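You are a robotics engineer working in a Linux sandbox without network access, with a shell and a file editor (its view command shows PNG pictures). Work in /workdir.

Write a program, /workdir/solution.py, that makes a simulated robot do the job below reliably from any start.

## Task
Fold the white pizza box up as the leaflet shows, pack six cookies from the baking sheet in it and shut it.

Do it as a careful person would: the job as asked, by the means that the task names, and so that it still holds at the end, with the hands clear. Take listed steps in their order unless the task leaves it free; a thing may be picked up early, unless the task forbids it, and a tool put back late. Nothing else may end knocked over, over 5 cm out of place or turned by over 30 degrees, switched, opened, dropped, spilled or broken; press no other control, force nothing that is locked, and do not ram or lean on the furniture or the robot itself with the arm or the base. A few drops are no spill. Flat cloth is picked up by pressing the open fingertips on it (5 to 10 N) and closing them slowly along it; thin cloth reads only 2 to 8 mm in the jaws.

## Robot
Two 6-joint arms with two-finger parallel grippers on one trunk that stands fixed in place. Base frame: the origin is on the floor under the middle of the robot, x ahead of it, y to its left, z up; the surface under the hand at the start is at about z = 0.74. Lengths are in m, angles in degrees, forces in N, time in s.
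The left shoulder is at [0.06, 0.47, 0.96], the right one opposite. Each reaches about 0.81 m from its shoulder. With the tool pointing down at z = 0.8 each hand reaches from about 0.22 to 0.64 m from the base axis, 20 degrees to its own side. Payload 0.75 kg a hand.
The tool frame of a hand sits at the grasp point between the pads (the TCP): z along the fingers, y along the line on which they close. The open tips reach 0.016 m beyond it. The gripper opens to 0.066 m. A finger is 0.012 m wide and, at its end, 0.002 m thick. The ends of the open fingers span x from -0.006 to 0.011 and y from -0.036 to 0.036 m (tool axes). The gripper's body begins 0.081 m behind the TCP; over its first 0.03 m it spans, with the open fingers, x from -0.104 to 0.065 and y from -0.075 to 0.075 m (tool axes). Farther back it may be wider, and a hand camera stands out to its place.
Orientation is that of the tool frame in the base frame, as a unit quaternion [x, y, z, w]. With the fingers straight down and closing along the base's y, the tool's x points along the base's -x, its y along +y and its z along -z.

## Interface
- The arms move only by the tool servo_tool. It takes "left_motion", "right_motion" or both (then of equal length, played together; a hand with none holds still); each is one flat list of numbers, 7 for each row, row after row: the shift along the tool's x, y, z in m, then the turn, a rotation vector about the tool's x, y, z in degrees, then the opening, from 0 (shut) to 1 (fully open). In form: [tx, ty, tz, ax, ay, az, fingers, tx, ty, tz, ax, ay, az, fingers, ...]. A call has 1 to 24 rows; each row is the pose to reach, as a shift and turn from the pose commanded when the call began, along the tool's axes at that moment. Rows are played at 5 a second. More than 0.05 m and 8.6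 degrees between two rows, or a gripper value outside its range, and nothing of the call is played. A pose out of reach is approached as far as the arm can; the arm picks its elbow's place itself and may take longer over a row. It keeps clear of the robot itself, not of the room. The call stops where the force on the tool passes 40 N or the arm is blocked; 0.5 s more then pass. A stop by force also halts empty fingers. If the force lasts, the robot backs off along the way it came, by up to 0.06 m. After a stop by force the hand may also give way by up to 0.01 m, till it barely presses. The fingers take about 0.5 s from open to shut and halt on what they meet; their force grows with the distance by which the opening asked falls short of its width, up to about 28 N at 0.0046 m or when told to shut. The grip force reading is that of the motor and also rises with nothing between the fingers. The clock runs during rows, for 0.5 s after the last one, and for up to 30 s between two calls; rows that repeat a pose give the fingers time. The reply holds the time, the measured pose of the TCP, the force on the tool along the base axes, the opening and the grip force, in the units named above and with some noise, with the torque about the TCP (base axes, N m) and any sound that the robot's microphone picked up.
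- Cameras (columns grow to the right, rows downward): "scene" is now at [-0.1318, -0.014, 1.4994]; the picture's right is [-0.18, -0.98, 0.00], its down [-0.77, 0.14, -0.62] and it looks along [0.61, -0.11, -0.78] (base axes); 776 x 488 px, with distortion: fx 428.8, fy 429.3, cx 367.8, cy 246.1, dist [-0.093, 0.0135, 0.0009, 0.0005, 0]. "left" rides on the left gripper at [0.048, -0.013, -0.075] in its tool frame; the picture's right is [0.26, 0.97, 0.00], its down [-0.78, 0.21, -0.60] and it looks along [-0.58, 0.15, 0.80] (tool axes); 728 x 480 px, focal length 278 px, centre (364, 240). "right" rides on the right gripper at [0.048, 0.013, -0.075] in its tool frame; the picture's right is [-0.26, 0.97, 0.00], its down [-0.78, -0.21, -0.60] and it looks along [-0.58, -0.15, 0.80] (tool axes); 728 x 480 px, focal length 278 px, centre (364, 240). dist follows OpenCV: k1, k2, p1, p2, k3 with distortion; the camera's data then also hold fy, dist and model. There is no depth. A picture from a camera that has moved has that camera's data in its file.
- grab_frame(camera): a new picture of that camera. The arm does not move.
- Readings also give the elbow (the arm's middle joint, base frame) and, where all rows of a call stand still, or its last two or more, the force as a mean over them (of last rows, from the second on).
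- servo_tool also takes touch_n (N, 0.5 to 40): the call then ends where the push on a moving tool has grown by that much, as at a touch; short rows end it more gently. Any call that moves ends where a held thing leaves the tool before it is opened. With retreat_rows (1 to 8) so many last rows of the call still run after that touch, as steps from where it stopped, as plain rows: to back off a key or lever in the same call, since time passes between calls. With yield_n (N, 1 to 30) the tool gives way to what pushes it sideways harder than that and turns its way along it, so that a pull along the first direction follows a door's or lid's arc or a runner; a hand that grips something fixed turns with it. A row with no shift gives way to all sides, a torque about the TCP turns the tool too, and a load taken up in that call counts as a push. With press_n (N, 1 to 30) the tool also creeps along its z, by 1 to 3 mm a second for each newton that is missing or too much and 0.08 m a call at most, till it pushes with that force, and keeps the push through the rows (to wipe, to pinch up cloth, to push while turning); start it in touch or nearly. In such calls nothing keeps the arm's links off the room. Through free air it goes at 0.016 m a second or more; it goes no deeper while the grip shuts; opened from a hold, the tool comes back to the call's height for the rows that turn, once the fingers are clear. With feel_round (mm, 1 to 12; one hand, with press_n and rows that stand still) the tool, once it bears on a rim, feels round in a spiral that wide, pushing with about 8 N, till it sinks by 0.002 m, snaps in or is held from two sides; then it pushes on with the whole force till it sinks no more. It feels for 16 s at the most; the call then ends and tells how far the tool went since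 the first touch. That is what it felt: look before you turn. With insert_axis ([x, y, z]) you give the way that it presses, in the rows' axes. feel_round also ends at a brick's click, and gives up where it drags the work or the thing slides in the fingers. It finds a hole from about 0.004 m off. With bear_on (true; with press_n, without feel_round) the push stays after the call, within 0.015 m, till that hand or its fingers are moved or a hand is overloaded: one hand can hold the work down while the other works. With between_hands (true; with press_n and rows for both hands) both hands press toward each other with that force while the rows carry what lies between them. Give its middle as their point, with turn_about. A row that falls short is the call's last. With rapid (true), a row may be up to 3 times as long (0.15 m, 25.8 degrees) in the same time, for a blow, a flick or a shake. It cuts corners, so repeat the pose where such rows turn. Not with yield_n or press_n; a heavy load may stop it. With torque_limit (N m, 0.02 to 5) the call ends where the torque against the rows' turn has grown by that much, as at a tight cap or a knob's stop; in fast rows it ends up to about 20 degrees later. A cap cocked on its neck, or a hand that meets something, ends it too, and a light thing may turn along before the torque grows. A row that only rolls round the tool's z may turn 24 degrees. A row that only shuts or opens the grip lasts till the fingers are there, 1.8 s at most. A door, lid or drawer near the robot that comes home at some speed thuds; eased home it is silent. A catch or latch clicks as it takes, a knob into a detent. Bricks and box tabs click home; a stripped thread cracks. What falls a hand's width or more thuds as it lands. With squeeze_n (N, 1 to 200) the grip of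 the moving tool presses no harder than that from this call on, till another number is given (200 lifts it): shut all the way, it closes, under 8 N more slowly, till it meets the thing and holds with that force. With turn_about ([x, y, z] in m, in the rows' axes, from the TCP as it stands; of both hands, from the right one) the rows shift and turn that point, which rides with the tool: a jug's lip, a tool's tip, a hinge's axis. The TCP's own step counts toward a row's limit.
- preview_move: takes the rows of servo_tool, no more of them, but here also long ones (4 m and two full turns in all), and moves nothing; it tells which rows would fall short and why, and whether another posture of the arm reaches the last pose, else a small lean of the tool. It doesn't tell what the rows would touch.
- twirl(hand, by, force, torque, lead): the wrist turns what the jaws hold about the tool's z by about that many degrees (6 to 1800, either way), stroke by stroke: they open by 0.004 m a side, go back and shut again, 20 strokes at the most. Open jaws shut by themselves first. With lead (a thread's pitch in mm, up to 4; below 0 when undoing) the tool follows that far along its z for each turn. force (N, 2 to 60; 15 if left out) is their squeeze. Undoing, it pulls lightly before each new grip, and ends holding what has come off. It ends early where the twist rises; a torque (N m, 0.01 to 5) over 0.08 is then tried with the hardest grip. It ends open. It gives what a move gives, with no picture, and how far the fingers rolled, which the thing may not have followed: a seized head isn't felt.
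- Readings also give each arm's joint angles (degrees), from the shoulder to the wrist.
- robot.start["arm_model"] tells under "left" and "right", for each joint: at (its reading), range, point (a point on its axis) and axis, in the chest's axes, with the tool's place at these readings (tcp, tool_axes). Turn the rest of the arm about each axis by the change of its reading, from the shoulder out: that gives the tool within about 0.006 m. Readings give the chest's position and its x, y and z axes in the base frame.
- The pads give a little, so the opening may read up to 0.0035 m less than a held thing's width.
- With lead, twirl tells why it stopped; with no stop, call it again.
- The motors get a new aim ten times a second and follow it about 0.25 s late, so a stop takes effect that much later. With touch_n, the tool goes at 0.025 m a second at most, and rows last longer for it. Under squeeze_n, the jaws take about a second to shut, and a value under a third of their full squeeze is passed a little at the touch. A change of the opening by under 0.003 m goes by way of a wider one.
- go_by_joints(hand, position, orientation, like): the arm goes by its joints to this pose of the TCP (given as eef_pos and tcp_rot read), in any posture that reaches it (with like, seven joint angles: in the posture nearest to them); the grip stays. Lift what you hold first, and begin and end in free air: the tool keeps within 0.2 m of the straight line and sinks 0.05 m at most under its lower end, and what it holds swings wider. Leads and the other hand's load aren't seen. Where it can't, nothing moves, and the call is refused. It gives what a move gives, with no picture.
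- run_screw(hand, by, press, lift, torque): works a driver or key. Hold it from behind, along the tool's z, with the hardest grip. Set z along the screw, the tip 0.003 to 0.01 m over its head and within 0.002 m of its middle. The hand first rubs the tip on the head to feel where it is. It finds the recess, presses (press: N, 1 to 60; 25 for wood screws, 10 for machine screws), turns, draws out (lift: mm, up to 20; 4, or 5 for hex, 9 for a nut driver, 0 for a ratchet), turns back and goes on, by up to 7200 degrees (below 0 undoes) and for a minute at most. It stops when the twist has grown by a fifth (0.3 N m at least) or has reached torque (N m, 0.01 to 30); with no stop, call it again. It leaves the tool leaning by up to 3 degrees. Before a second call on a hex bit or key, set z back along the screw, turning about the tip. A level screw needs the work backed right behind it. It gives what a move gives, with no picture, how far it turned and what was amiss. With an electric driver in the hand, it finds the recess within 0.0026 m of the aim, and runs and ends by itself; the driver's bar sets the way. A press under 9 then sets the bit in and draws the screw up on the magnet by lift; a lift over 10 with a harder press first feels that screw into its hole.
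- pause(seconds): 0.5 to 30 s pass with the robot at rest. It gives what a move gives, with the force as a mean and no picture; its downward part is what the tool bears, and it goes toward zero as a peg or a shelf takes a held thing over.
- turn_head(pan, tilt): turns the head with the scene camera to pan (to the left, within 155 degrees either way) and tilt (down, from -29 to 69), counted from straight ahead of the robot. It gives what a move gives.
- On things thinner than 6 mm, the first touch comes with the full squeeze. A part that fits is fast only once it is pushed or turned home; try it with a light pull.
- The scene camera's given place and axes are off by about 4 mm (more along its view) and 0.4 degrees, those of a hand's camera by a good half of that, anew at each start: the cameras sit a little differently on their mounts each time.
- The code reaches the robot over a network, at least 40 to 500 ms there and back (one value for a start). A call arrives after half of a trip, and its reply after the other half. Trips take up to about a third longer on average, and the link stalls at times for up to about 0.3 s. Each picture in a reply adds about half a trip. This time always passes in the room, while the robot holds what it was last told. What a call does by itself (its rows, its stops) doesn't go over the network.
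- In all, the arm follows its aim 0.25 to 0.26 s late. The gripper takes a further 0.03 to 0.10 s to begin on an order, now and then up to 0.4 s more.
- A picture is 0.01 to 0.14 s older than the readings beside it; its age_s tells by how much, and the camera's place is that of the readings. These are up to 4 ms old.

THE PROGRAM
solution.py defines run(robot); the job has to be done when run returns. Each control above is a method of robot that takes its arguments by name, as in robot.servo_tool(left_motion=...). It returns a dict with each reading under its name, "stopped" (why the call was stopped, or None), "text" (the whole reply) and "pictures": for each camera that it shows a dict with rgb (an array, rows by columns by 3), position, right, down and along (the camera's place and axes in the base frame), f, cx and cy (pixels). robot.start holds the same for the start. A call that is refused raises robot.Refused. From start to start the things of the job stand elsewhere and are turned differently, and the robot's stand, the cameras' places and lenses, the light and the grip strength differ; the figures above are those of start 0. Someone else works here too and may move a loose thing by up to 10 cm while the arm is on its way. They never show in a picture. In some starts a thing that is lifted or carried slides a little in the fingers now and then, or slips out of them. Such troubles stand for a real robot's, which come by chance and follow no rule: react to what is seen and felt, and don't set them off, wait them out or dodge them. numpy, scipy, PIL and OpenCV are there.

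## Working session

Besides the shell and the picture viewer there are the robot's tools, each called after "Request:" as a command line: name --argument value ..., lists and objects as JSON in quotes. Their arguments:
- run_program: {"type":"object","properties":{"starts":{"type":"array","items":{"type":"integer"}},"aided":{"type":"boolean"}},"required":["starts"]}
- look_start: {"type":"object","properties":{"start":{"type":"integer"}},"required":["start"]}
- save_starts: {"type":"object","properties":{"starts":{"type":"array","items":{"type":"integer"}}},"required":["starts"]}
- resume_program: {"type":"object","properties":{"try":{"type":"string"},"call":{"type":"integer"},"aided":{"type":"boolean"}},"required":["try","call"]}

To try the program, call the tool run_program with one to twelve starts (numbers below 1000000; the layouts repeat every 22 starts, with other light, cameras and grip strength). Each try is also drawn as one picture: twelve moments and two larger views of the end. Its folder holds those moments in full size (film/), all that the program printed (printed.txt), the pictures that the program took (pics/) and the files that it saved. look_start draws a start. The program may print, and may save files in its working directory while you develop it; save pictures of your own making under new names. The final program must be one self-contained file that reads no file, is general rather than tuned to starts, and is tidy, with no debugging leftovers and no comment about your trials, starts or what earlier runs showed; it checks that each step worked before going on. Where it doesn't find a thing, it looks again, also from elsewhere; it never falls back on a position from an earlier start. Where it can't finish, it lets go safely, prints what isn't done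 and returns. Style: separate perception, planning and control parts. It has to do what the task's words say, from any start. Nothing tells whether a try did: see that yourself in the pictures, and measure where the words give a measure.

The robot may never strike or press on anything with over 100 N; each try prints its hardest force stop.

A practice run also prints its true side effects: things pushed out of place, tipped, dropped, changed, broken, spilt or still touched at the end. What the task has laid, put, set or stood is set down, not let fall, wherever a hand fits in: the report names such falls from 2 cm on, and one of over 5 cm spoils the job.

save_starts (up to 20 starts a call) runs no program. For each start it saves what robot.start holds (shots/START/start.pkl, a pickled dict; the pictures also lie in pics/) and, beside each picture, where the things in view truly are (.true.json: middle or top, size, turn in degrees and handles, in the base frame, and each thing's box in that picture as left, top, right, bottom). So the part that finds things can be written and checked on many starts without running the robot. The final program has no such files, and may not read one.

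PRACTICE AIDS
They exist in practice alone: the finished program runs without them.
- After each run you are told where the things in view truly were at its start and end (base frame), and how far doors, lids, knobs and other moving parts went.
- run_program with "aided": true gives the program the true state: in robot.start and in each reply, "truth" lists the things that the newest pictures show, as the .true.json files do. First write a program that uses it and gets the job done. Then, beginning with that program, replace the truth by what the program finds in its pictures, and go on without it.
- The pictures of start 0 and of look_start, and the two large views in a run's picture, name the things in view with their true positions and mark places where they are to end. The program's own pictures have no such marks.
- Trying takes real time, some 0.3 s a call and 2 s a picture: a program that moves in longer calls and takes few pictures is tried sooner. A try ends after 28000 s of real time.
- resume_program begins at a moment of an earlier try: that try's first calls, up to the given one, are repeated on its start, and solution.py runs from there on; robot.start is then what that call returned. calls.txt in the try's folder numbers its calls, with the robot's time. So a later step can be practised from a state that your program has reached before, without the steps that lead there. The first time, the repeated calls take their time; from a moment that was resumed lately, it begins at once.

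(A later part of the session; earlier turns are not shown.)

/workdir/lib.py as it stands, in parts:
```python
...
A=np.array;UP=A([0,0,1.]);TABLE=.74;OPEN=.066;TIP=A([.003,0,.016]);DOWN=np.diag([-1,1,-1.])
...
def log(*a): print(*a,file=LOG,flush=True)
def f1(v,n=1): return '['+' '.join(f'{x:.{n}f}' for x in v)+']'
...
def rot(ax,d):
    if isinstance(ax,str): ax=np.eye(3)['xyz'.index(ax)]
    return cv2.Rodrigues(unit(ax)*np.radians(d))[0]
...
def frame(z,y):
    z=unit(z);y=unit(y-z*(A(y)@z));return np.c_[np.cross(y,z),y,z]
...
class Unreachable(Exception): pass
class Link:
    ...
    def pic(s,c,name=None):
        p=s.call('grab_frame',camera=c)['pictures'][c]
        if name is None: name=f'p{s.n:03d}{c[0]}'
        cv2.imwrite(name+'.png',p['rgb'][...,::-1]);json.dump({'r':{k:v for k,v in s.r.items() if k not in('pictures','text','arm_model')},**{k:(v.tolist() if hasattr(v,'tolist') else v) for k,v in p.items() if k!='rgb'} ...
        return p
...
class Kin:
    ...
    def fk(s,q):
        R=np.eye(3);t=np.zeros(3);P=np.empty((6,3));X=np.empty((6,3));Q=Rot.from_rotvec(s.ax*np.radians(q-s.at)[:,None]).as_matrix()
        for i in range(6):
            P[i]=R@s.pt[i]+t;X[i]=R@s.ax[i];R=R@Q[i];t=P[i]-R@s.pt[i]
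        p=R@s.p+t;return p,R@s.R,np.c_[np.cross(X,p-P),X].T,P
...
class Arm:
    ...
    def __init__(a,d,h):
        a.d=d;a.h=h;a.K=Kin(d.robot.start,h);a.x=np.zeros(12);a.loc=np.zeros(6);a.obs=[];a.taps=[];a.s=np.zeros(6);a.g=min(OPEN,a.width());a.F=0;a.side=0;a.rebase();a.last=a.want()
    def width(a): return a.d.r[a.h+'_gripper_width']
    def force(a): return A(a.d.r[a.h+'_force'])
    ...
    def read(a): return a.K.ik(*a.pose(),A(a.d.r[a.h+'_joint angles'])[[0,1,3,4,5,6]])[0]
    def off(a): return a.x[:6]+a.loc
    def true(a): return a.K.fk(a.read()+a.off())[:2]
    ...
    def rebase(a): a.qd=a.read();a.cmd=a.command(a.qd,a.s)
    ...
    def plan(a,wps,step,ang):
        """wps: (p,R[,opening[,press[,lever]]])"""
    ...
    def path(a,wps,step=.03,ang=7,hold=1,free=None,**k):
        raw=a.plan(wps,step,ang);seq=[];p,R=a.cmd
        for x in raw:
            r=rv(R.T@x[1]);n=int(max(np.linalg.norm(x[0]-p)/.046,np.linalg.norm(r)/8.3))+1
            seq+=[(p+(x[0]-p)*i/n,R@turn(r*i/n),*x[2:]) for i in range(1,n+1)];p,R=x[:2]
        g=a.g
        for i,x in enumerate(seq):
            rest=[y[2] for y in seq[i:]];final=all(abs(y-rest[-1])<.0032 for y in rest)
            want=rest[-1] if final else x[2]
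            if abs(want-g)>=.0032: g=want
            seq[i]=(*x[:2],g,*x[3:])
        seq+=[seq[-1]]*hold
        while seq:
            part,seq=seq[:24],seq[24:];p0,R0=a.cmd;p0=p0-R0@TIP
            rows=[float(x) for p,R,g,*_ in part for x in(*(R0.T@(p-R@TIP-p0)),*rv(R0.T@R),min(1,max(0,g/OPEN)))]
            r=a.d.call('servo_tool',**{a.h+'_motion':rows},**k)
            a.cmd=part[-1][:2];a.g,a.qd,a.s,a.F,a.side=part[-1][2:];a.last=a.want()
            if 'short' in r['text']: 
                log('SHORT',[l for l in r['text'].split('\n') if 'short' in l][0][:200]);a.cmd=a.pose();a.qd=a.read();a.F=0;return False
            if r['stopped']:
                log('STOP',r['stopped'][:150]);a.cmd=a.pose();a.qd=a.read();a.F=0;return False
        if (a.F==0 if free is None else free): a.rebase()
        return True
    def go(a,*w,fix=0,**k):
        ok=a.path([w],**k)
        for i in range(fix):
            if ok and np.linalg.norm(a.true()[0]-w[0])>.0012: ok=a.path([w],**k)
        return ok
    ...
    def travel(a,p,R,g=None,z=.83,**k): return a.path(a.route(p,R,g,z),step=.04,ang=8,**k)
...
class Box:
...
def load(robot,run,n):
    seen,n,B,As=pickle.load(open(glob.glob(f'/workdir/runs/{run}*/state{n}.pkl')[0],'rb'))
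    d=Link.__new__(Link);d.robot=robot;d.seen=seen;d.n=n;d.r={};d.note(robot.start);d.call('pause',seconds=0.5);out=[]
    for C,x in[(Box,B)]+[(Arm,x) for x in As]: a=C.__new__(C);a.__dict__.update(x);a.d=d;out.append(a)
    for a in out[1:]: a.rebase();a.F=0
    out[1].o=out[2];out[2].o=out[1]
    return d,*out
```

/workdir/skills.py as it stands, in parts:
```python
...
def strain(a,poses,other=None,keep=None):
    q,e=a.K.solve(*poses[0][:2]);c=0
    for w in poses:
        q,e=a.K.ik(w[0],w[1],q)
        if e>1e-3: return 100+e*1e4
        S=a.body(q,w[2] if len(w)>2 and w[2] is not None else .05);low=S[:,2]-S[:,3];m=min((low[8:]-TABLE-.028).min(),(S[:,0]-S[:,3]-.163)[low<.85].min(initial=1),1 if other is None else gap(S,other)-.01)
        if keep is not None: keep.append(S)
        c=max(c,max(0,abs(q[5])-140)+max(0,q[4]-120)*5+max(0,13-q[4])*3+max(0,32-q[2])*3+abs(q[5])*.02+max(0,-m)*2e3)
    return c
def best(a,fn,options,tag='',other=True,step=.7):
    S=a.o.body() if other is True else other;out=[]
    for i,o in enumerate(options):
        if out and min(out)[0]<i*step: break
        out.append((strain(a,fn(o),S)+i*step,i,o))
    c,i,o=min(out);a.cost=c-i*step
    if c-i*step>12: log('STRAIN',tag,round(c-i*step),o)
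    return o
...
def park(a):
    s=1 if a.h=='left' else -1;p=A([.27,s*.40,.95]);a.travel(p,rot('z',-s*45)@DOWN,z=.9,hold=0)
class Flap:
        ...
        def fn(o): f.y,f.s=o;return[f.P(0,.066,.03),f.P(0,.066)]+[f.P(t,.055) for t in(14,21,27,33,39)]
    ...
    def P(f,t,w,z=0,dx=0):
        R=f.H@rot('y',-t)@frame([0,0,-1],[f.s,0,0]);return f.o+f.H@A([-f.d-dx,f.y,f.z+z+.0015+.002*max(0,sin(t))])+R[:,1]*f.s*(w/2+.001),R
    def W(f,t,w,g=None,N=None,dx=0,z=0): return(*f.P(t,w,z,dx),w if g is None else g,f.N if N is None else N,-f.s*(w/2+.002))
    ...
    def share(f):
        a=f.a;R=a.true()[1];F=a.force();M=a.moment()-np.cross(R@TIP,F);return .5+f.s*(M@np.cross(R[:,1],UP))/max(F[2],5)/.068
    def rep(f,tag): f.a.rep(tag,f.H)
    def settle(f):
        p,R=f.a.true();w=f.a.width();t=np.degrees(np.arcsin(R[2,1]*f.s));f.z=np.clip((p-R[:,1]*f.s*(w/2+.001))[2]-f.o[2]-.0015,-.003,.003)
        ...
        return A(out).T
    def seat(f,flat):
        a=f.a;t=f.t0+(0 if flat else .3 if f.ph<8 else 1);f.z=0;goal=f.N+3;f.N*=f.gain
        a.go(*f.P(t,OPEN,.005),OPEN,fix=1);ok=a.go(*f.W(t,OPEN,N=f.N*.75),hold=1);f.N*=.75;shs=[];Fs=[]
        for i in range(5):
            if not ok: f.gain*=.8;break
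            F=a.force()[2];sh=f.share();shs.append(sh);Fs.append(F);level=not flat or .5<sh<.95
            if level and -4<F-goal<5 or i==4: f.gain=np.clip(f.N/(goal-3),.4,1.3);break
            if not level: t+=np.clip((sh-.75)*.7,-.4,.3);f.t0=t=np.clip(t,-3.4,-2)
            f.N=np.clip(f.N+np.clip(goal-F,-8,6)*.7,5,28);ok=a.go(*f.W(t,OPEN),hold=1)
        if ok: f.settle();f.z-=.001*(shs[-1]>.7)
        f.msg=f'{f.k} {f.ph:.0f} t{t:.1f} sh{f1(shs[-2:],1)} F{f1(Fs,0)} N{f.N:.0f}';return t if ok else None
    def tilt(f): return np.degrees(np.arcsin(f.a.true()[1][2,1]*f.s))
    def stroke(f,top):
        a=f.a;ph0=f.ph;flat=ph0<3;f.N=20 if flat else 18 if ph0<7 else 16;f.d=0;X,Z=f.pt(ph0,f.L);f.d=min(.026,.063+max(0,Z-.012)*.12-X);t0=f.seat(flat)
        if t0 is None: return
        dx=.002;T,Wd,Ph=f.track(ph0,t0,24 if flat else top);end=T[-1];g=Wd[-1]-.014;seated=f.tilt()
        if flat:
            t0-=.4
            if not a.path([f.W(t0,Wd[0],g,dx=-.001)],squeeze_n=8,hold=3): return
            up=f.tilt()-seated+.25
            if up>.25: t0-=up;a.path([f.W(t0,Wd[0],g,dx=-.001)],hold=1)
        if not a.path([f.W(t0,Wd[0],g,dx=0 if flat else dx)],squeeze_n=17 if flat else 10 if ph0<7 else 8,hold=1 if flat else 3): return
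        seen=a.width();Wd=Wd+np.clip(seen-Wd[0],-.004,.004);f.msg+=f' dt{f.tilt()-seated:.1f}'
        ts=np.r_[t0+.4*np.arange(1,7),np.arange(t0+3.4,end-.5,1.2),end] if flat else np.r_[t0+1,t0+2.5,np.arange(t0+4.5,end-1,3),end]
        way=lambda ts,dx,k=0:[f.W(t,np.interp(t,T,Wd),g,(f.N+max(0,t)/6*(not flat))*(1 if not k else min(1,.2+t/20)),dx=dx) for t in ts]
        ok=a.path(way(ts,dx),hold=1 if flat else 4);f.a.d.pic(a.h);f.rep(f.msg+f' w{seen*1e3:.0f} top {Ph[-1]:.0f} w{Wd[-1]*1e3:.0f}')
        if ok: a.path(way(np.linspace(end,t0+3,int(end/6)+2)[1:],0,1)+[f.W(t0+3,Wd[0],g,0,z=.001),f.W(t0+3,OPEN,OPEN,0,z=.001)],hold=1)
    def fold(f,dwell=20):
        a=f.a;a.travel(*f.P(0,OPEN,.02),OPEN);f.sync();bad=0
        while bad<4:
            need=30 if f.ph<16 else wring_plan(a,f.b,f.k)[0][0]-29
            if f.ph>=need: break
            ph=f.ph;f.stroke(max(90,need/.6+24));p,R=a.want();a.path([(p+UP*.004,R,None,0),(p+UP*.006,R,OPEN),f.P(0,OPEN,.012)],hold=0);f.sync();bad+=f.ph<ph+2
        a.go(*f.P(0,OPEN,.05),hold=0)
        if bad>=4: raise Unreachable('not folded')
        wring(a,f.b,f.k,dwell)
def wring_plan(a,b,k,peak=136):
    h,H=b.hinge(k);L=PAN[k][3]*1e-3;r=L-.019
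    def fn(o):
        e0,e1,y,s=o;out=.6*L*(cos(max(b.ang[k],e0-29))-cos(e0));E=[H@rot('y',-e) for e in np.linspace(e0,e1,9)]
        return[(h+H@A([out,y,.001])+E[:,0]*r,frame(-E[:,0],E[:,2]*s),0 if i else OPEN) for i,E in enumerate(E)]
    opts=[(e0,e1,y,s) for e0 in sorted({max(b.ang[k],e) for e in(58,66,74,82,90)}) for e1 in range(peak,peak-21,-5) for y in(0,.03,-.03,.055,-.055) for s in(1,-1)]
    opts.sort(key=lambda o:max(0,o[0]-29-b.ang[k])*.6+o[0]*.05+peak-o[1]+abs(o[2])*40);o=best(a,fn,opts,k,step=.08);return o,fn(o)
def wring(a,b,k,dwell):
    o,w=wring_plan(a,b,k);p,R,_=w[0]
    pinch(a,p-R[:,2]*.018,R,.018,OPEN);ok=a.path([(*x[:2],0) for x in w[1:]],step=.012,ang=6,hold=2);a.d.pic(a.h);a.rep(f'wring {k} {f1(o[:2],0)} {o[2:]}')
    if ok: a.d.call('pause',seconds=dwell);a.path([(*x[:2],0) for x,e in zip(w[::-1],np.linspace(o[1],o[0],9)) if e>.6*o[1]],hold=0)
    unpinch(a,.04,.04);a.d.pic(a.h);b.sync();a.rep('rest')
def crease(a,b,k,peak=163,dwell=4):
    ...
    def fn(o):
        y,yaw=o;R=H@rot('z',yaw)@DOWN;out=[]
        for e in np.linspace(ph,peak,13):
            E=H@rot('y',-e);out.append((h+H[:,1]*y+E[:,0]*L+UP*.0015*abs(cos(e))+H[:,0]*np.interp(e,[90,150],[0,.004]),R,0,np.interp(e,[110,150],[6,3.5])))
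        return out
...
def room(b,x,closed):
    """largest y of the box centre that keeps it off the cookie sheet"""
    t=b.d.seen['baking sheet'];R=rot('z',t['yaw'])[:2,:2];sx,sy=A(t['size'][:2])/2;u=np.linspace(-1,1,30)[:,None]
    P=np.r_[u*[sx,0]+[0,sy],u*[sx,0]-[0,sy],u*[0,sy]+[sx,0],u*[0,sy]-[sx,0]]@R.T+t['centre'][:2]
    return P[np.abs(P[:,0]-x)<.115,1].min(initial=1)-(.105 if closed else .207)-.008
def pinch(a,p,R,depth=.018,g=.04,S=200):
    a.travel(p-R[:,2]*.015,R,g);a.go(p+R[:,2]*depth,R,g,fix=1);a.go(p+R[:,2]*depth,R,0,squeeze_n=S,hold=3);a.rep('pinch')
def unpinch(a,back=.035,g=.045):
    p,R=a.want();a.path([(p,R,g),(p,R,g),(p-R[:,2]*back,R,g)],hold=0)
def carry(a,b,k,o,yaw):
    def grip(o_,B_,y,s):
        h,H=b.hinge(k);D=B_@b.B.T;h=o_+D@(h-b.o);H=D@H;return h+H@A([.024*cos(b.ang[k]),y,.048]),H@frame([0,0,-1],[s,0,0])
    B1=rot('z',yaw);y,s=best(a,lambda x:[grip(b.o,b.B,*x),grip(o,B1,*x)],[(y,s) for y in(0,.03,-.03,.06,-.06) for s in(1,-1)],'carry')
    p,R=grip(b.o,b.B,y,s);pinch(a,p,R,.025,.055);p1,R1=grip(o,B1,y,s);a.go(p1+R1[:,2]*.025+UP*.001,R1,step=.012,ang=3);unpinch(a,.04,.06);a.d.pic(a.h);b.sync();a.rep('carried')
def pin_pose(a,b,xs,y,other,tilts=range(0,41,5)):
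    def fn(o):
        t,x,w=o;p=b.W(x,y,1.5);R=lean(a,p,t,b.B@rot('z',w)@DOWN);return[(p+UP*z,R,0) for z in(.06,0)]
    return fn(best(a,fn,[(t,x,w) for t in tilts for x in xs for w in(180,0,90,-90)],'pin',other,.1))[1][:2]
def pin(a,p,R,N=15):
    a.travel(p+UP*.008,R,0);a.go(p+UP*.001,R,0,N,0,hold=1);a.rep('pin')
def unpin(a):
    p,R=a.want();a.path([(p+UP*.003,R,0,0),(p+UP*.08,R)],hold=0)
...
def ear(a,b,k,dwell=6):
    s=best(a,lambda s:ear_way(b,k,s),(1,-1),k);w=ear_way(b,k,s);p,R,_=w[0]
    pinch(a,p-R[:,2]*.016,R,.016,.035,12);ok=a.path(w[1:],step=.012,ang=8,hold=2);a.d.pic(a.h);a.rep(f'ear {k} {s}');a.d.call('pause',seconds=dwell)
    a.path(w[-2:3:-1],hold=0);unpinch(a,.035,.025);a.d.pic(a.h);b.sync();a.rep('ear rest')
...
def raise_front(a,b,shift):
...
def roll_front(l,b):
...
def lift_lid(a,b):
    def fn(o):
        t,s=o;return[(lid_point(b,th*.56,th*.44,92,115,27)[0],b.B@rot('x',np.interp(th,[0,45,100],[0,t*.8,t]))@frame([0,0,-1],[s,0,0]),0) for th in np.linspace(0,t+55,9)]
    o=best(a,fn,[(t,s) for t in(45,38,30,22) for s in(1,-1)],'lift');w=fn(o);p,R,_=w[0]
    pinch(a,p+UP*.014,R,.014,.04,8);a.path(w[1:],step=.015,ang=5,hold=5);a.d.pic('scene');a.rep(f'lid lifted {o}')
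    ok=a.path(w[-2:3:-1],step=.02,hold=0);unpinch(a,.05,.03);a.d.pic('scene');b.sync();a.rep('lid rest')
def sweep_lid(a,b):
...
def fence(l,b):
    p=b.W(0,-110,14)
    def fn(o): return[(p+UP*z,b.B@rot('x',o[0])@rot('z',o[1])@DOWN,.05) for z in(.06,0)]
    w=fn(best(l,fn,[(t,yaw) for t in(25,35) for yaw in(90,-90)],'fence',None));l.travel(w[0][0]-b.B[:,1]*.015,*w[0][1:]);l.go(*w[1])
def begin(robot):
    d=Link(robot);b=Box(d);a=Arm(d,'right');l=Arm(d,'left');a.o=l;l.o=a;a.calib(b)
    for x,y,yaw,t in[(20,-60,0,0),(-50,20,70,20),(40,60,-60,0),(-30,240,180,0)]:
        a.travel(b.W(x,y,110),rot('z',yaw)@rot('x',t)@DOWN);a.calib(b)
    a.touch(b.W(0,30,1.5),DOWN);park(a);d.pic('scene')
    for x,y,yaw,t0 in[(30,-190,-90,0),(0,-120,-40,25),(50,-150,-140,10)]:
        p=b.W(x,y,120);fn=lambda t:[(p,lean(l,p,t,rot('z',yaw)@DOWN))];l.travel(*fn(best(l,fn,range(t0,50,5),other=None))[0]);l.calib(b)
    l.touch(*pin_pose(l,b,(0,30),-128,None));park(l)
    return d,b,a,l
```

```bash
cd /workdir; ./lg 047_start13 | sed -E 's/ (lbe|rbe|lfe|rfe)=[-0-9]+//g' | cut -c1-165
```

```text
== /workdir/runs/047_start13
35 ls 0 t-2.6 sh[0.9] F[20] N15 dt0.2 w59 top 24 w57 r F [5 1 17] w 44.6 0 box[353 -202] -149
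49 ls 1 t-2.4 sh[1.1 0.6] F[18 22 23 22 25] N16 dt0.1 w57 top 24 w56 r F [7 2 16] w 44.4 0 box[351 -204] -149 ls=3
62 ls 2 t-2.6 sh[0.9 0.9] F[16 17 21] N21 dt0.0 w58 top 24 w57 r F [6 1 21] w 44.9 0 box[347 -208] -149 ls=4
71 ls 3 t-2.3 sh[0.1] F[22] N14 dt0.4 w61 top 60 w54 r F [7 2 19] w 52.2 9 box[340 -210] -151 ls=53
SHORT right hand out of reach, approached as far as the arm can: row 2 (row 2: the arm can't take that pose from this posture; short by 0.007 m and 2.0 degrees)
80 ls 25 t-1.6 sh[0.2] F[16] N9 dt0.1 w61 top 88 w46 r F [4 2 11] w 30.0 0 box[325 -223] -149 ls=104
90 wring ls [66 136] (0.055, 1) r F [-3 -1 16] w 1.9 31 box[337 -211] -152 ls=137
SHORT right hand out of reach, approached as far as the arm can: row 4 (row 4: the arm can't take that pose from this posture; short by 0.006 m and 1.0 degrees)
94 rest r F [2 3 -4] w 40.4 0 box[321 -231] -148 ls=83
101 carried r F [2 1 -3] w 60.0 0 box[422 -194] -179 ls=83
STOP row 3 right the force on the tool passed i
114 rs 0 t-2.8 sh[0.4 0.8] F[20 17 30 25 21] N15 dt-0.4 w55 top 24 w56 r F [-1 -1 0] w 60.2 0 box[418 -191] -179 ls=82
124 rs 1 t-3.0 sh[0.5 0.6] F[22 25] N12 dt-0.3 w56 top 24 w56 r F [9 6 20] w 50.1 12 box[421 -187] -180 rs=22 ls=82
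134 rs 5 t-2.7 sh[0.7 0.9] F[17 21] N11 dt0.2 w58 top 62 w51 r F [6 6 23] w 50.7 8 box[426 -187] 179 rs=60 ls=82
144 rs 22 t-2.0 sh[0.1 0.0] F[14 16] N11 dt0.2 w57 top 83 w44 r F [5 4 21] w 44.1 6 box[433 -187] 179 rs=82 ls=82
SHORT right hand out of reach, approached as far as the arm can: row 8 (row 8: the arm would meet the robot's body; short by 0.005 m and 0.0 degrees)
SHORT right hand out of reach, approached as far as the arm can: row 1 (row 1: the arm would meet the robot's body; short by 0.018 m and 1.0 degrees)
STOP row 12 right the held thing left the tool; 
153 wring rs [58 136] (0, -1) r F [4 4 -2] w 0.1 24 box[471 -183] 178 rs=30 ls=82
155 rest r F [0 0 -2] w 40.0 0 box[467 -182] 179 rs=32 ls=82
162 carried r F [-1 1 -4] w 60.3 0 box[378 -199] -180 rs=35 ls=82
166 pin l F [0 -1 21] w 0.1 24 box[378 -199] -180
172 ear lbe 1 r F [-7 -6 2] w 2.4 14 box[376 -200] 179 ls=83
176 ear rest r F [-0 0 -3] w 24.3 0 box[377 -200] 180 ls=83
183 ear rbe 1 r F [3 2 -3] w 0.0 11 box[377 -200] 180 rs=35
187 ear rest r F [-0 -0 -4] w 25.0 0 box[377 -200] 180 rs=35
196 ear lfe -1 r F [-5 -4 9] w 2.4 16 box[411 -215] -167 ls=92 rs=35
200 ear rest r F [1 1 -4] w 25.2 0 box[374 -188] 173 ls=83 rs=35
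207 ear rfe -1 r F [0 1 -3] w 0.0 2 box[374 -188] 173 rs=35 ls=83
211 ear rest r F [0 0 -4] w 25.0 0 box[374 -188] 173 rs=35 ls=83
#front
219 lifted r F [0 -1 -4] w 0.0 24 box[373 -188] 173 rs=32 ls=83
222 slipped (96, 44, 0.04, 1) l F [-3 4 2] w 65.9 0 box[373 -188] 173 rs=32
225 half l F [0 -0 -4] w 65.9 0 box[373 -188] 173 rs=32
227 raised l F [-4 5 1] w 65.9 0 box[373 -188] 173 rs=32
231 front rest l F [4 -4 -2] w 65.9 0 box[372 -188] 173 rs=32
235 pin r F [-5 -5 24] w 0.0 21 box[372 -188] 173 ls=83 rs=32
STRAIN roll 22 (8, 0.05, 1)
STOP row 9 left the force on the tool passed i
STOP row 5 left the force on the tool passed i
239 roll (8, 0.05, 1) l F [-0 2 4] w 11.7 0 box[373 -187] 173
241 roll (8, 0.05, 1) l F [-5 7 1] w 43.7 0 box[373 -187] 173
243 roll (8, 0.05, 1) l F [-5 9 1] w 34.5 0 box[373 -187] 173 rs=32
245 roll (8, 0.05, 1) l F [-5 10 1] w 22.6 0 box[373 -187] 173 rs=32
247 roll (8, 0.05, 1) l F [5 -10 -2] w 8.1 0 box[373 -187] 173 rs=32
249 shut l F [6 -11 -2] w 0.0 23 box[373 -187] 173 rs=32
251 front done l F [6 -10 -2] w 39.9 0 box[373 -187] 173 ls=83
255 #lid r F [1 1 -2] w 0.0 21 box[373 -187] 173 ls=83
262 carried r F [-0 0 -3] w 60.2 0 box[388 -134] 178 rs=34
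271 llw 0 t-2.6 sh[0.9] F[21] N15 dt-0.0 w52 top 24 w56 r F [9 2 16] w 50.5 11 box[384 -135] 178 llw=21 ls=83
281 llw 4 t-2.3 sh[0.8 0.7] F[12 18] N14 dt0.8 w62 top 72 w51 r F [6 1 15] w 47.1 7 box[379 -136] 178 llw=66 ls=83
291 llw 25 t-1.6 sh[0.0 -0.1] F[14 19] N13 dt0.6 w63 top 90 w45 r F [3 1 10] w 28.6 0 box[373 -136] 178 llw=112 ls=82
301 wring llw [58 136] (0.055, 1) r F [-0 0 10] w 2.2 30 box[378 -142] 177 llw=134 ls=82
305 rest r F [0 0 -4] w 39.8 0 box[366 -145] -179 llw=80 ls=82
309 crease llw (0, 0) r F [-0 0 5] w 0.0 24 box[366 -145] -179 llw=79 ls=82
310 mid r F [-0 0 16] w 0.0 23 box[366 -145] -179 llw=111 ls=82
311 top r F [-0 -1 6] w 0.0 24 box[368 -145] -178 llw=162 ls=82
314 rest r F [0 0 -3] w 0.0 23 box[366 -144] -179 llw=96 ls=82
321 carried r F [-1 1 -3] w 59.4 0 box[429 -120] 180 rs=42 ls=82
STOP row 2 right the force on the tool passed i
STOP row 4 right the force on the tool passed i
STOP row 4 right the force on the tool passed i
STOP row 2 right the force on the tool passed i
359 rlw 1 t-2.6 sh[1.0 0.8] F[23 20 21 19] N12 dt-0.4 w53 top 24 w56 r F [10 4 22] w 51.6 17 box[425 -120] 179 rlw=22 llw=96 rs=41
368 rlw 5 t-2.3 sh[0.1] F[20] N8 dt0.2 w55 top 73 w45 r F [9 3 20] w 44.1 8 box[429 -119] -180 rlw=66 llw=96 rs=41
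378 rlw 24 t-1.6 sh[0.0 0.2] F[7 16] N10 dt0.4 w55 top 90 w38 r F [7 1 13] w 30.7 2 box[438 -119] -178 rlw=91 llw=96 rs=41
388 wring rlw [74 136] (-0.03, -1) r F [-2 -1 8] w 1.8 30 box[432 -122] -178 rlw=135 llw=95 rs=41
392 rest r F [0 1 -3] w 40.4 0 box[432 -122] -178 rlw=81 llw=95 rs=41
396 crease rlw (0, 180) r F [-3 0 10] w 0.2 23 box[432 -122] -178 rlw=81 llw=95 rs=41
397 mid r F [-3 -2 8] w 0.2 24 box[432 -122] -178 rlw=116 llw=95 rs=41
398 top r F [-1 -1 6] w 0.2 24 box[431 -122] -178 rlw=163 llw=95 rs=41
401 rest r F [-0 0 -4] w 0.2 24 box[432 -120] -177 rlw=96 llw=95 rs=41
407 carried r F [0 0 -4] w 59.7 0 box[404 -127] -179 rs=42
420 lf 0 t-2.3 sh[0.9 1.0] F[29 27 26 19 23] N8 dt-0.3 w47 top 24 w56 r F [4 -2 11] w 44.9 0 box[405 -123] -179 llw=95 rlw=96
435 lf 0 t-2.0 sh[1.0 1.0] F[17 22 22 23 24] N12 dt-0.1 w48 top 24 w56 r F [4 -1 6] w 45.9 0 box[404 -111] -179 llw=95 rlw=96
444 lf 0 t-2.0 sh[0.9] F[24] N9 dt0.2 w46 top 24 w56 r F [4 -4 7] w 45.6 0 box[404 -106] -179 llw=95 rlw=96
456 lf 0 t-2.4 sh[0.6 0.6] F[9 16 22] N15 dt-0.4 w56 top 24 w56 r F [6 -3 16] w 48.9 10 box[404 -105] -179 lf=20 llw=95 rlw=96
465 lf 5 t-2.1 sh[0.1 0.0] F[17 19] N13 dt0.1 w66 top 72 w54 r F [4 -1 10] w 41.5 3 box[404 -87] -179 lf=53 rlw=96 llw=95
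474 lf 25 t-1.4 sh[0.1 0.0] F[14 20] N13 dt0.1 w63 top 90 w45 r F [-0 -4 12] w 28.6 1 box[404 -82] -179 lf=110 rlw=96 llw=95
484 wring lf [58 136] (0, 1) r F [-4 -2 2] w 2.0 30 box[408 -79] -179 lf=133 l=2 rlw=96 llw=95
488 rest r F [0 0 -3] w 39.9 0 box[406 -78] -178 lf=79 rlw=96 llw=95
492 crease lf (0, 0) r F [0 -1 7] w 0.0 24 box[406 -78] -178 lf=79 rlw=96 llw=95
493 mid r F [-2 -1 6] w 0.0 23 box[406 -78] -178 lf=115 rlw=96 llw=95
494 top r F [-0 -0 3] w 0.0 24 box[407 -79] -178 lf=79 rlw=96 llw=95
497 rest r F [1 -0 -4] w 0.0 24 box[407 -79] -178 lf=79 rlw=96 llw=95
501 pin l F [-8 11 24] w 0.0 20 box[408 -80] -178 rs=41 ls=82
507 lid lifted (30, 1) r F [-4 -6 2] w 2.3 9 box[408 -82] -179 rlw=90 l=26 rs=41 ls=82 lf=79
510 lid rest r F [0 1 -2] w 30.8 0 box[408 -82] -179 rs=41 rlw=90 ls=82
518 sweep (30, 90) 91 r F [-6 -2 0] w 0.1 24 box[407 -71 770] -179 t11 l=21 fw=4 wt=2 lf=80 llw=95 rlw=90
520 sweep (30, 90) 150 r F [-5 -8 4] w 0.1 24 box[410 -32 756] -179 t7 l=16 fw=4 bw=106 llw=92 rlw=90 ls=75
522 sweep (30, 90) 160 r F [-7 -12 7] w 0.1 24 box[412 6] -179 l=-3 bw=114 llw=92 rlw=90 ls=70 rs=41
524 sweep (30, 90) 168 r F [-2 -14 16] w 0.1 24 box[413 7] -179 l=-17 bw=126 llw=92 rlw=90 ls=62 rs=41
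526 sweep (30, 90) 174 r F [0 -9 3] w 0.1 24 box[408 26] 180 bw=126 l=-26 ls=56 rs=41 rlw=90
528 sweep (30, 90) 180 r F [0 -10 4] w 0.1 24 box[407 28] 180 bw=127 l=-28 ls=56 rs=41 rlw=90
530 pressed r F [0 -8 4] w 0.1 23 box[402 31] 179 bw=126 l=-29 ls=56 rs=41 rlw=90
532 let go r F [2 -4 -2] w 0.1 24 box[384 38 749] 176 t4 l=-16 llw=92 ls=60 bw=111 rlw=90 lf=79 fw=4
535 end r F [1 1 0] w 0.1 24 box[382 39] 175 lf=79 rlw=90 l=-10 llw=92
```

View /workdir/runs/047_start13/film.png

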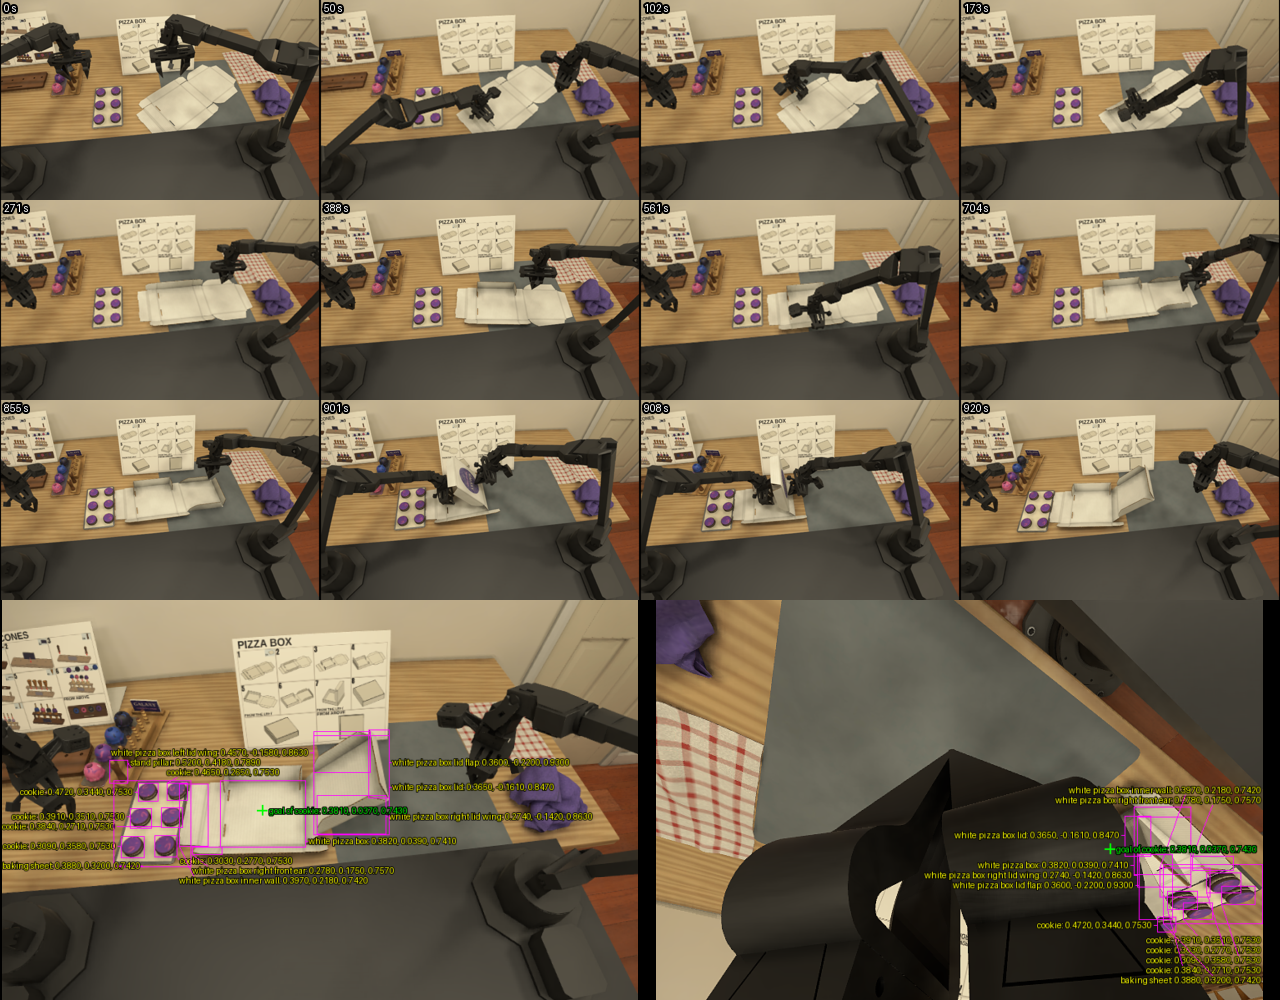

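```bash
cd /workdir; grep -h ' ear \| lid lifted\| lid rest' runs/047_start13/log.txt | cut -c1-170; python3 - <<'E'
import json,glob
for f in sorted(glob.glob('runs/047_start13/p5[01]*s.json'))[:3]:
    print(f[-10:],[(t['name'][16:],t['now']) for t in json.load(open(f))['r']['truth'] if 'now' in t])
E
grep -h STOP runs/047_start13/log.txt | sed -n '1p;5,8p' | cut -c1-200
```

```text
172 ear lbe 1 r e [-2.0 -8.9 0.3] [-0.4 0.7 0.6] F [-7 -6 2] w 2.4 14 box[376 -200 742] 179 lbe=161 ls=83
176 ear rest r e [-5.3 7.3 0.7] [0.2 0.1 2.0] F [-0 0 -3] w 24.3 0 box[377 -200 742] 180 lbe=86 ls=83
183 ear rbe 1 r e [-2.4 -0.7 -0.2] [-0.1 0.2 0.6] F [3 2 -3] w 0.0 11 box[377 -200 742] 180 rs=35
187 ear rest r e [1.7 -0.4 -0.8] [-0.2 0.2 -0.1] F [-0 -0 -4] w 25.0 0 box[377 -200 742] 180 rs=35
196 ear lfe -1 r e [3.6 -0.1 3.5] [-0.4 -0.1 -0.3] F [-5 -4 9] w 2.4 16 box[411 -215 741] -167 lfe=150 ls=92 lbe=86 rs=35
200 ear rest r e [-3.6 2.2 -6.1] [-0.7 0.8 -1.0] F [1 1 -4] w 25.2 0 box[374 -188 742] 173 lfe=89 ls=83 rs=35 lbe=86
207 ear rfe -1 r e [0.1 1.3 2.9] [0.3 -0.2 -0.1] F [0 1 -3] w 0.0 2 box[374 -188 742] 173 rs=35 lfe=89 ls=83
211 ear rest r e [1.1 -0.1 -0.4] [0.1 -0.2 0.0] F [0 0 -4] w 25.0 0 box[374 -188 742] 173 rs=35 lfe=89 ls=83
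507 lid lifted (30, 1) r e [-0.3 -2.8 2.0] [0.0 0.3 -0.5] F [-4 -6 2] w 2.3 9 box[408 -82 741] -179 rlw=90 lfe=88 l=26 rs=41 ls=82 lf=79
510 lid rest r e [-3.4 -4.1 -3.7] [0.0 0.1 0.4] F [0 1 -2] w 30.8 0 box[408 -82 741] -179 lfe=88 rs=41 rlw=90 ls=82
p507s.json [('right lid wing', 90.5), ('front wall', 0.1), ('left front ear', 88.0), ('lid', 25.9), ('wall top', -0.2), ('right side', 41.0), ('left side', 82.1), ('lid flap', 79.3)]
p510s.json [('front wall', 0.1), ('left front ear', 88.0), ('wall top', -0.2), ('right side', 41.0), ('right lid wing', 89.7), ('left side', 82.1), ('inner wall', 0.2), ('right front ear', 0.2)]
p518s.json [('lid', 21.3), ('front wall', 3.8), ('wall top', 1.7), ('left front ear', 87.9), ('inner wall', 1.3), ('lid flap', 79.5), ('left lid wing', 95.3), ('right lid wing', 89.7)]
STOP stopped in row 3 (right hand): the force on the tool passed its limit at 40 N (the readings are from after the stop); the commanded pose is now the me
STOP stopped in row 2 (right hand): the force on the tool passed its limit at 40 N (the readings are from after the stop); the commanded pose is now the me
STOP stopped in row 4 (right hand): the force on the tool passed its limit at 44 N (the readings are from after the stop); the commanded pose is now the me
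STOP stopped in row 4 (right hand): the force on the tool passed its limit at 40 N (the readings are from after the stop); the commanded pose is now the me
STOP stopped in row 2 (right hand): the force on the tool passed its limit at 44 N (the readings are from after the stop); the commanded pose is now the me
```

```bash
cd /workdir; python3 - <<'E'
s=open('skills.py').read()
s=s.replace("(S[:,0]-S[:,3]-.163)[low<.85]","(S[:,0]-S[:,3]-.172+(a.K.fk(q-a.off())[0]-w[0])[0])[low<.87]")
i=s.index("    def seat(f,flat)");j=s.index("    def tilt(f)")
s=s[:i]+'''    def seat(f,flat):
        a=f.a;t=f.t0+(0 if flat else .3 if f.ph<8 else 1);f.z=0;f.N*=f.gain;N=f.N
        a.go(*f.P(t,OPEN,.005),OPEN,fix=1);ok=a.go(*f.W(t,OPEN,N=N*.8),hold=1);shs=[];Fs=[]
        if ok: f.settle()
        for i in range(4):
            if not ok: break
            F=a.force()[2];sh=f.share();shs.append(sh);Fs.append(F);level=not flat or .5<sh<.95
            if i and(level and N-1<F<30 or i==3): break
            if not level: t+=np.clip((sh-.75)*.7,-.4,.3);f.t0=t=np.clip(t,-3.2,-2.2)
            f.z+=.001*np.clip((F-28)/4,0,2)-.001*np.clip((N*(1 if i else .8)+1-F)/3,0,2);ok=a.go(*f.W(t,OPEN),hold=1)
        f.msg=f'{f.k} {f.ph:.0f} t{t:.1f} z{f.z*1e3:.1f} sh{f1(shs[-2:],1)} F{f1(Fs,0)} N{f.N:.0f}';return t if ok else None
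'''+s[j:]
s=s.replace("f.N=20 if flat else 18 if ph0<7 else 16","f.N=17 if flat else 16 if ph0<7 else 15")
s=s.replace("squeeze_n=17 if flat else 10 if ph0<7 else 8","squeeze_n=14 if flat else 9 if ph0<7 else 7")
s=s.replace("(f.N+max(0,t)/6*(not flat))","(f.N+max(0,t)*(.45 if flat else .17))")
s=s.replace("ph=f.ph;f.stroke(max(90,need/.6+24));","ph=f.ph;n=a.stops;f.stroke(max(90,need/.6+24));f.gain*=.85 if a.stops>n else 1;")
s=s.replace("np.interp(e,[90,150],[0,.004]),R,0,np.interp(e,[110,150],[6,3.5])","np.interp(e,[90,120,150],[0,.0035,.007]),R,0,np.interp(e,[85,105,130,155],[5,9,9,4])")
s=s.replace("(-30,240,180,0)","(-30,240,-100,0)")
open('skills.py','w').write(s)
s=open('lib.py').read()
s=s.replace("log('STOP',r['stopped'][:150]);","log('STOP',r['stopped'][:150]);a.stops+='force' in r['stopped'];").replace("a.F=0;a.side=0;a.rebase()","a.F=0;a.stops=0;a.side=0;a.rebase()")
open('lib.py','w').write(s)
E
cat > main_dev.py <<'E'
import sys,traceback; sys.path.insert(0,'/workdir')
from skills import *
def run(robot):
    d,b,a,l=begin(robot);y0=b.o[1];y0=min(y0,-.185,room(b,.385,0));at=lambda x,y:A([x,y,b.o[2]])
    def look(y=200):
        a.travel(b.W(0,y,130),b.B@rot('z',180)@DOWN,0);d.pic('scene');b.sync()
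    def tray():
        f=min((Flap(a,b,k) for k in('ls','rs')),key=lambda f:f.cost+(b.o[0]-.405)*(100 if f.k=='ls' else -100));f.fold()
        k='rs' if f.k=='ls' else 'ls';carry(a,b,f.k,at(.43 if k=='rs' else .35,y0),180)
        Flap(a,b,k).fold();carry(a,b,'rs',at(.385 if y0<-.21 else .36,y0),180)
        if min(b.ang['ls'],b.ang['rs'])<70: raise Unreachable('sides')
        look();pin(l,*pin_pose(l,b,(0,),-150,None));ear(a,b,'lbe');ear(a,b,'rbe');unpin(l);park(l)
        for k in('lfe','rfe'): ear(a,b,k)
        carry(a,b,'rs',at(.385,y0),180);look(150);log('#front')
        raise_front(a,b,A([0,np.clip(min(-.1,room(b,.385,0)+.03)-b.o[1],0,.08),0]));look(150)
        pin(a,*pin_pose(a,b,(0,),60,None,(15,)));d.pic('left');b.sync()
        roll_front(l,b);unpin(a);park(l);look();a.rep('#tray')
    def lid():
        y=max(y0,min(-.1,room(b,.385,b.ang['iw']>70)))
        for k,x in(('llw',.37),('rlw',.44),('lf',.39)):
            carry(a,b,'rs',at(x,y),180);Flap(a,b,k).fold(10);crease(a,b,k,163 if k!='lf' else 168,3 if k!='lf' else 12)
        carry(a,b,'rs',at(.385,y),180);look(260)
        pin(l,*pin_pose(l,b,(0,30,55),-50,None,(15,20,25,30,35)));lift_lid(a,b);unpin(l);fence(l,b);sweep_lid(a,b);park(a);park(l);d.pic('scene');a.rep('end')
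    try:
        tray()
        if b.ang['iw']>70: lid()
    except Unreachable: log(traceback.format_exc()[-500:])
E
cp main_dev.py solution.py
cat > dry.py <<'E'
import sys;sys.path.insert(0,'/workdir')
import lib,skills
from skills import *
lib.LOG=sys.stdout
def setup(n):
    st=pickle.load(open(f'shots/{n}/start.pkl','rb'));T={}
    for c in('left','right','scene'):
        for t in json.load(open(f'shots/{n}/pics/000_{c}.true.json'))['things']: T[t['name']]=t
    T.setdefault('baking sheet',dict(name='baking sheet',centre=[.4,.3,0],size=[.15,.25],yaw=90))
    st['truth']=list(T.values())
    class Rb: start=st
    return Rb
def path(a,wps,step=.03,ang=7,**k):
    x=a.plan(wps,step,ang)[-1];a.g,a.qd,a.s,a.F,a.side=x[2:];return True
sync=Box.sync
def once(b):
    if not hasattr(b,'o'): sync(b)
    return b
Arm.path=path;Arm.true=Arm.want;Arm.rep=lambda *a:0;Link.pic=lambda *a:0;Link.call=lambda *a,**k:0;Box.sync=once
rd=Arm.read;Arm.read=lambda a:a.qd if hasattr(a,'qd') else rd(a);Arm.force=lambda a:A([0,0,20.]);Arm.calib=lambda *a:0;Arm.refit=lambda *a:0;Flap.share=lambda f:.7
def after(o,name,fx):
    f=getattr(o,name)
    def g(*a,**k): r=f(*a,**k);fx(*a);return r
    setattr(o,name,g)
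after(Flap,'stroke',lambda f,top:f.b.ang.update({f.k:5 if f.ph<3 else 22 if f.ph<10 else .6*(top-20)}))
after(skills,'wring',lambda a,b,k,*_:b.ang.update({k:82}))
after(skills,'crease',lambda a,b,k,*_:b.ang.update({k:95}))
after(skills,'ear',lambda a,b,k,*_:b.ang.update({k:87}))
after(skills,'carry',lambda a,b,k,o,yaw:b.__dict__.update(o=o,B=rot('z',yaw)))
after(skills,'raise_front',lambda a,b,s:(b.ang.update(fw=44),b.__dict__.update(o=b.o+s)))
after(skills,'roll_front',lambda a,b:b.ang.update(fw=90,wt=90,iw=90))
after(skills,'lift_lid',lambda a,b:b.ang.update(bw=25,l=8))
if __name__=='__main__':
    import main_dev
    for n in sys.argv[1:]: print('==',n);main_dev.run(setup(n))
E
time python3 dry.py 6 0 13 15 10 2>&1 | grep -v '^touch\|^calib' | cut -c1-150
```

```text
== 6
                                            ~~~~~~^^^^^^^^^^^^^^^^^^^^^^^^^^^^^^^^^^^^^
  File "/workdir/dry.py", line 14, in path
    x=a.plan(wps,step,ang)[-1];a.g,a.qd,a.s,a.F,a.side=x[2:];return True
      ~~~~~~^^^^^^^^^^^^^^
  File "/workdir/lib.py", line 95, in plan
    if e>2e-3: raise Unreachable(f'{a.h} {e:.3f} {f1(qn)} {f1(p1,3)}')
               ^^^^^^^^^^^^^^^^^^^^^^^^^^^^^^^^^^^^^^^^^^^^^^^^^^^^^^^
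lib.Unreachable: right 0.043 [22.1 70.0 11.7 16.2 119.5 -58.2] [0.509 -0.233 0.795]

== 0
#front
== 13
#front
== 15
#front
== 10
#front
real	1m10.762s
user	1m10.451s
sys	0m0.290s
```

```bash
cd /workdir; python3 - <<'E'
s=open('skills.py').read()
s=s.replace("""        return[(h+H@A([out,y,.001])+E[:,0]*r,frame(-E[:,0],E[:,2]*s),0 if i else OPEN) for i,E in enumerate(E)]""","""        return[(h+H@A([out,y,.001])+E[:,0]*(r+.03*(i==0)),frame(-E[:,0],E[:,2]*s),0 if i>1 else OPEN) for i,E in enumerate(E[:1]+E)]""")
s=s.replace("o=best(a,fn,opts,k,step=.08);return o,fn(o)","o=best(a,fn,opts,k,step=.08);return o,fn(o)[1:]")
s=s.replace("pinch(a,p-R[:,2]*.018,R,.018,OPEN)","pinch(a,p-R[:,2]*.015,R,.015,OPEN)").replace("unpinch(a,.04,.04);a.d.pic(a.h);b.sync();a.rep('rest')","unpinch(a,.03,.04);a.d.pic(a.h);b.sync();a.rep('rest')")
open('skills.py','w').write(s)
E
(python3 dry.py 6 2 5 8 > /tmp/d1 2>&1 &  python3 dry.py 7 9 11 19 21 > /tmp/d2 2>&1; wait); cat /tmp/d1 /tmp/d2| grep -v '^touch\|^calib\|^  ' | cut -c1-150
```

```text
== 6
#front
== 2
STRAIN rs 20 (-0.06, 1)
#front
== 5
STRAIN rs 38 (0.06, 1)
#front
STRAIN roll 185 (0, 0, -1)
;l.d.pic(l.h);l.rep(f'roll {o}')
lib.Unreachable: left 0.071 [58.0 70.0 17.2 13.3 68.9 -124.7] [0.385 -0.133 0.784]

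== 8
#front
STRAIN roll 224 (0, 0, -1)
;l.d.pic(l.h);l.rep(f'roll {o}')
lib.Unreachable: left 0.012 [57.7 70.0 21.8 15.5 64.9 -126.1] [0.385 -0.137 0.796]

== 7
#front
== 9
#front
STRAIN roll 151 (0, 0.05, 1)
0);l.d.pic(l.h);l.rep(f'roll {o}')
lib.Unreachable: left 0.005 [62.5 70.0 24.2 12.1 64.4 59.2] [0.335 -0.151 0.784]

== 11
#front
STRAIN roll 156 (0, 0, 1)
0);l.d.pic(l.h);l.rep(f'roll {o}')
lib.Unreachable: left 0.006 [57.0 70.0 22.8 15.9 64.6 52.9] [0.385 -0.133 0.796]

== 19
#front
== 21
#front
```

```bash
cd /workdir; sed -i 's/room(b,.385,0)+.03)/room(b,.385,0)+.07)/' main_dev.py; cp main_dev.py solution.py; python3 dry.py 6 2>&1 | grep -v '^touch\|^calib\|^  '
```

```text
== 6
#front
```

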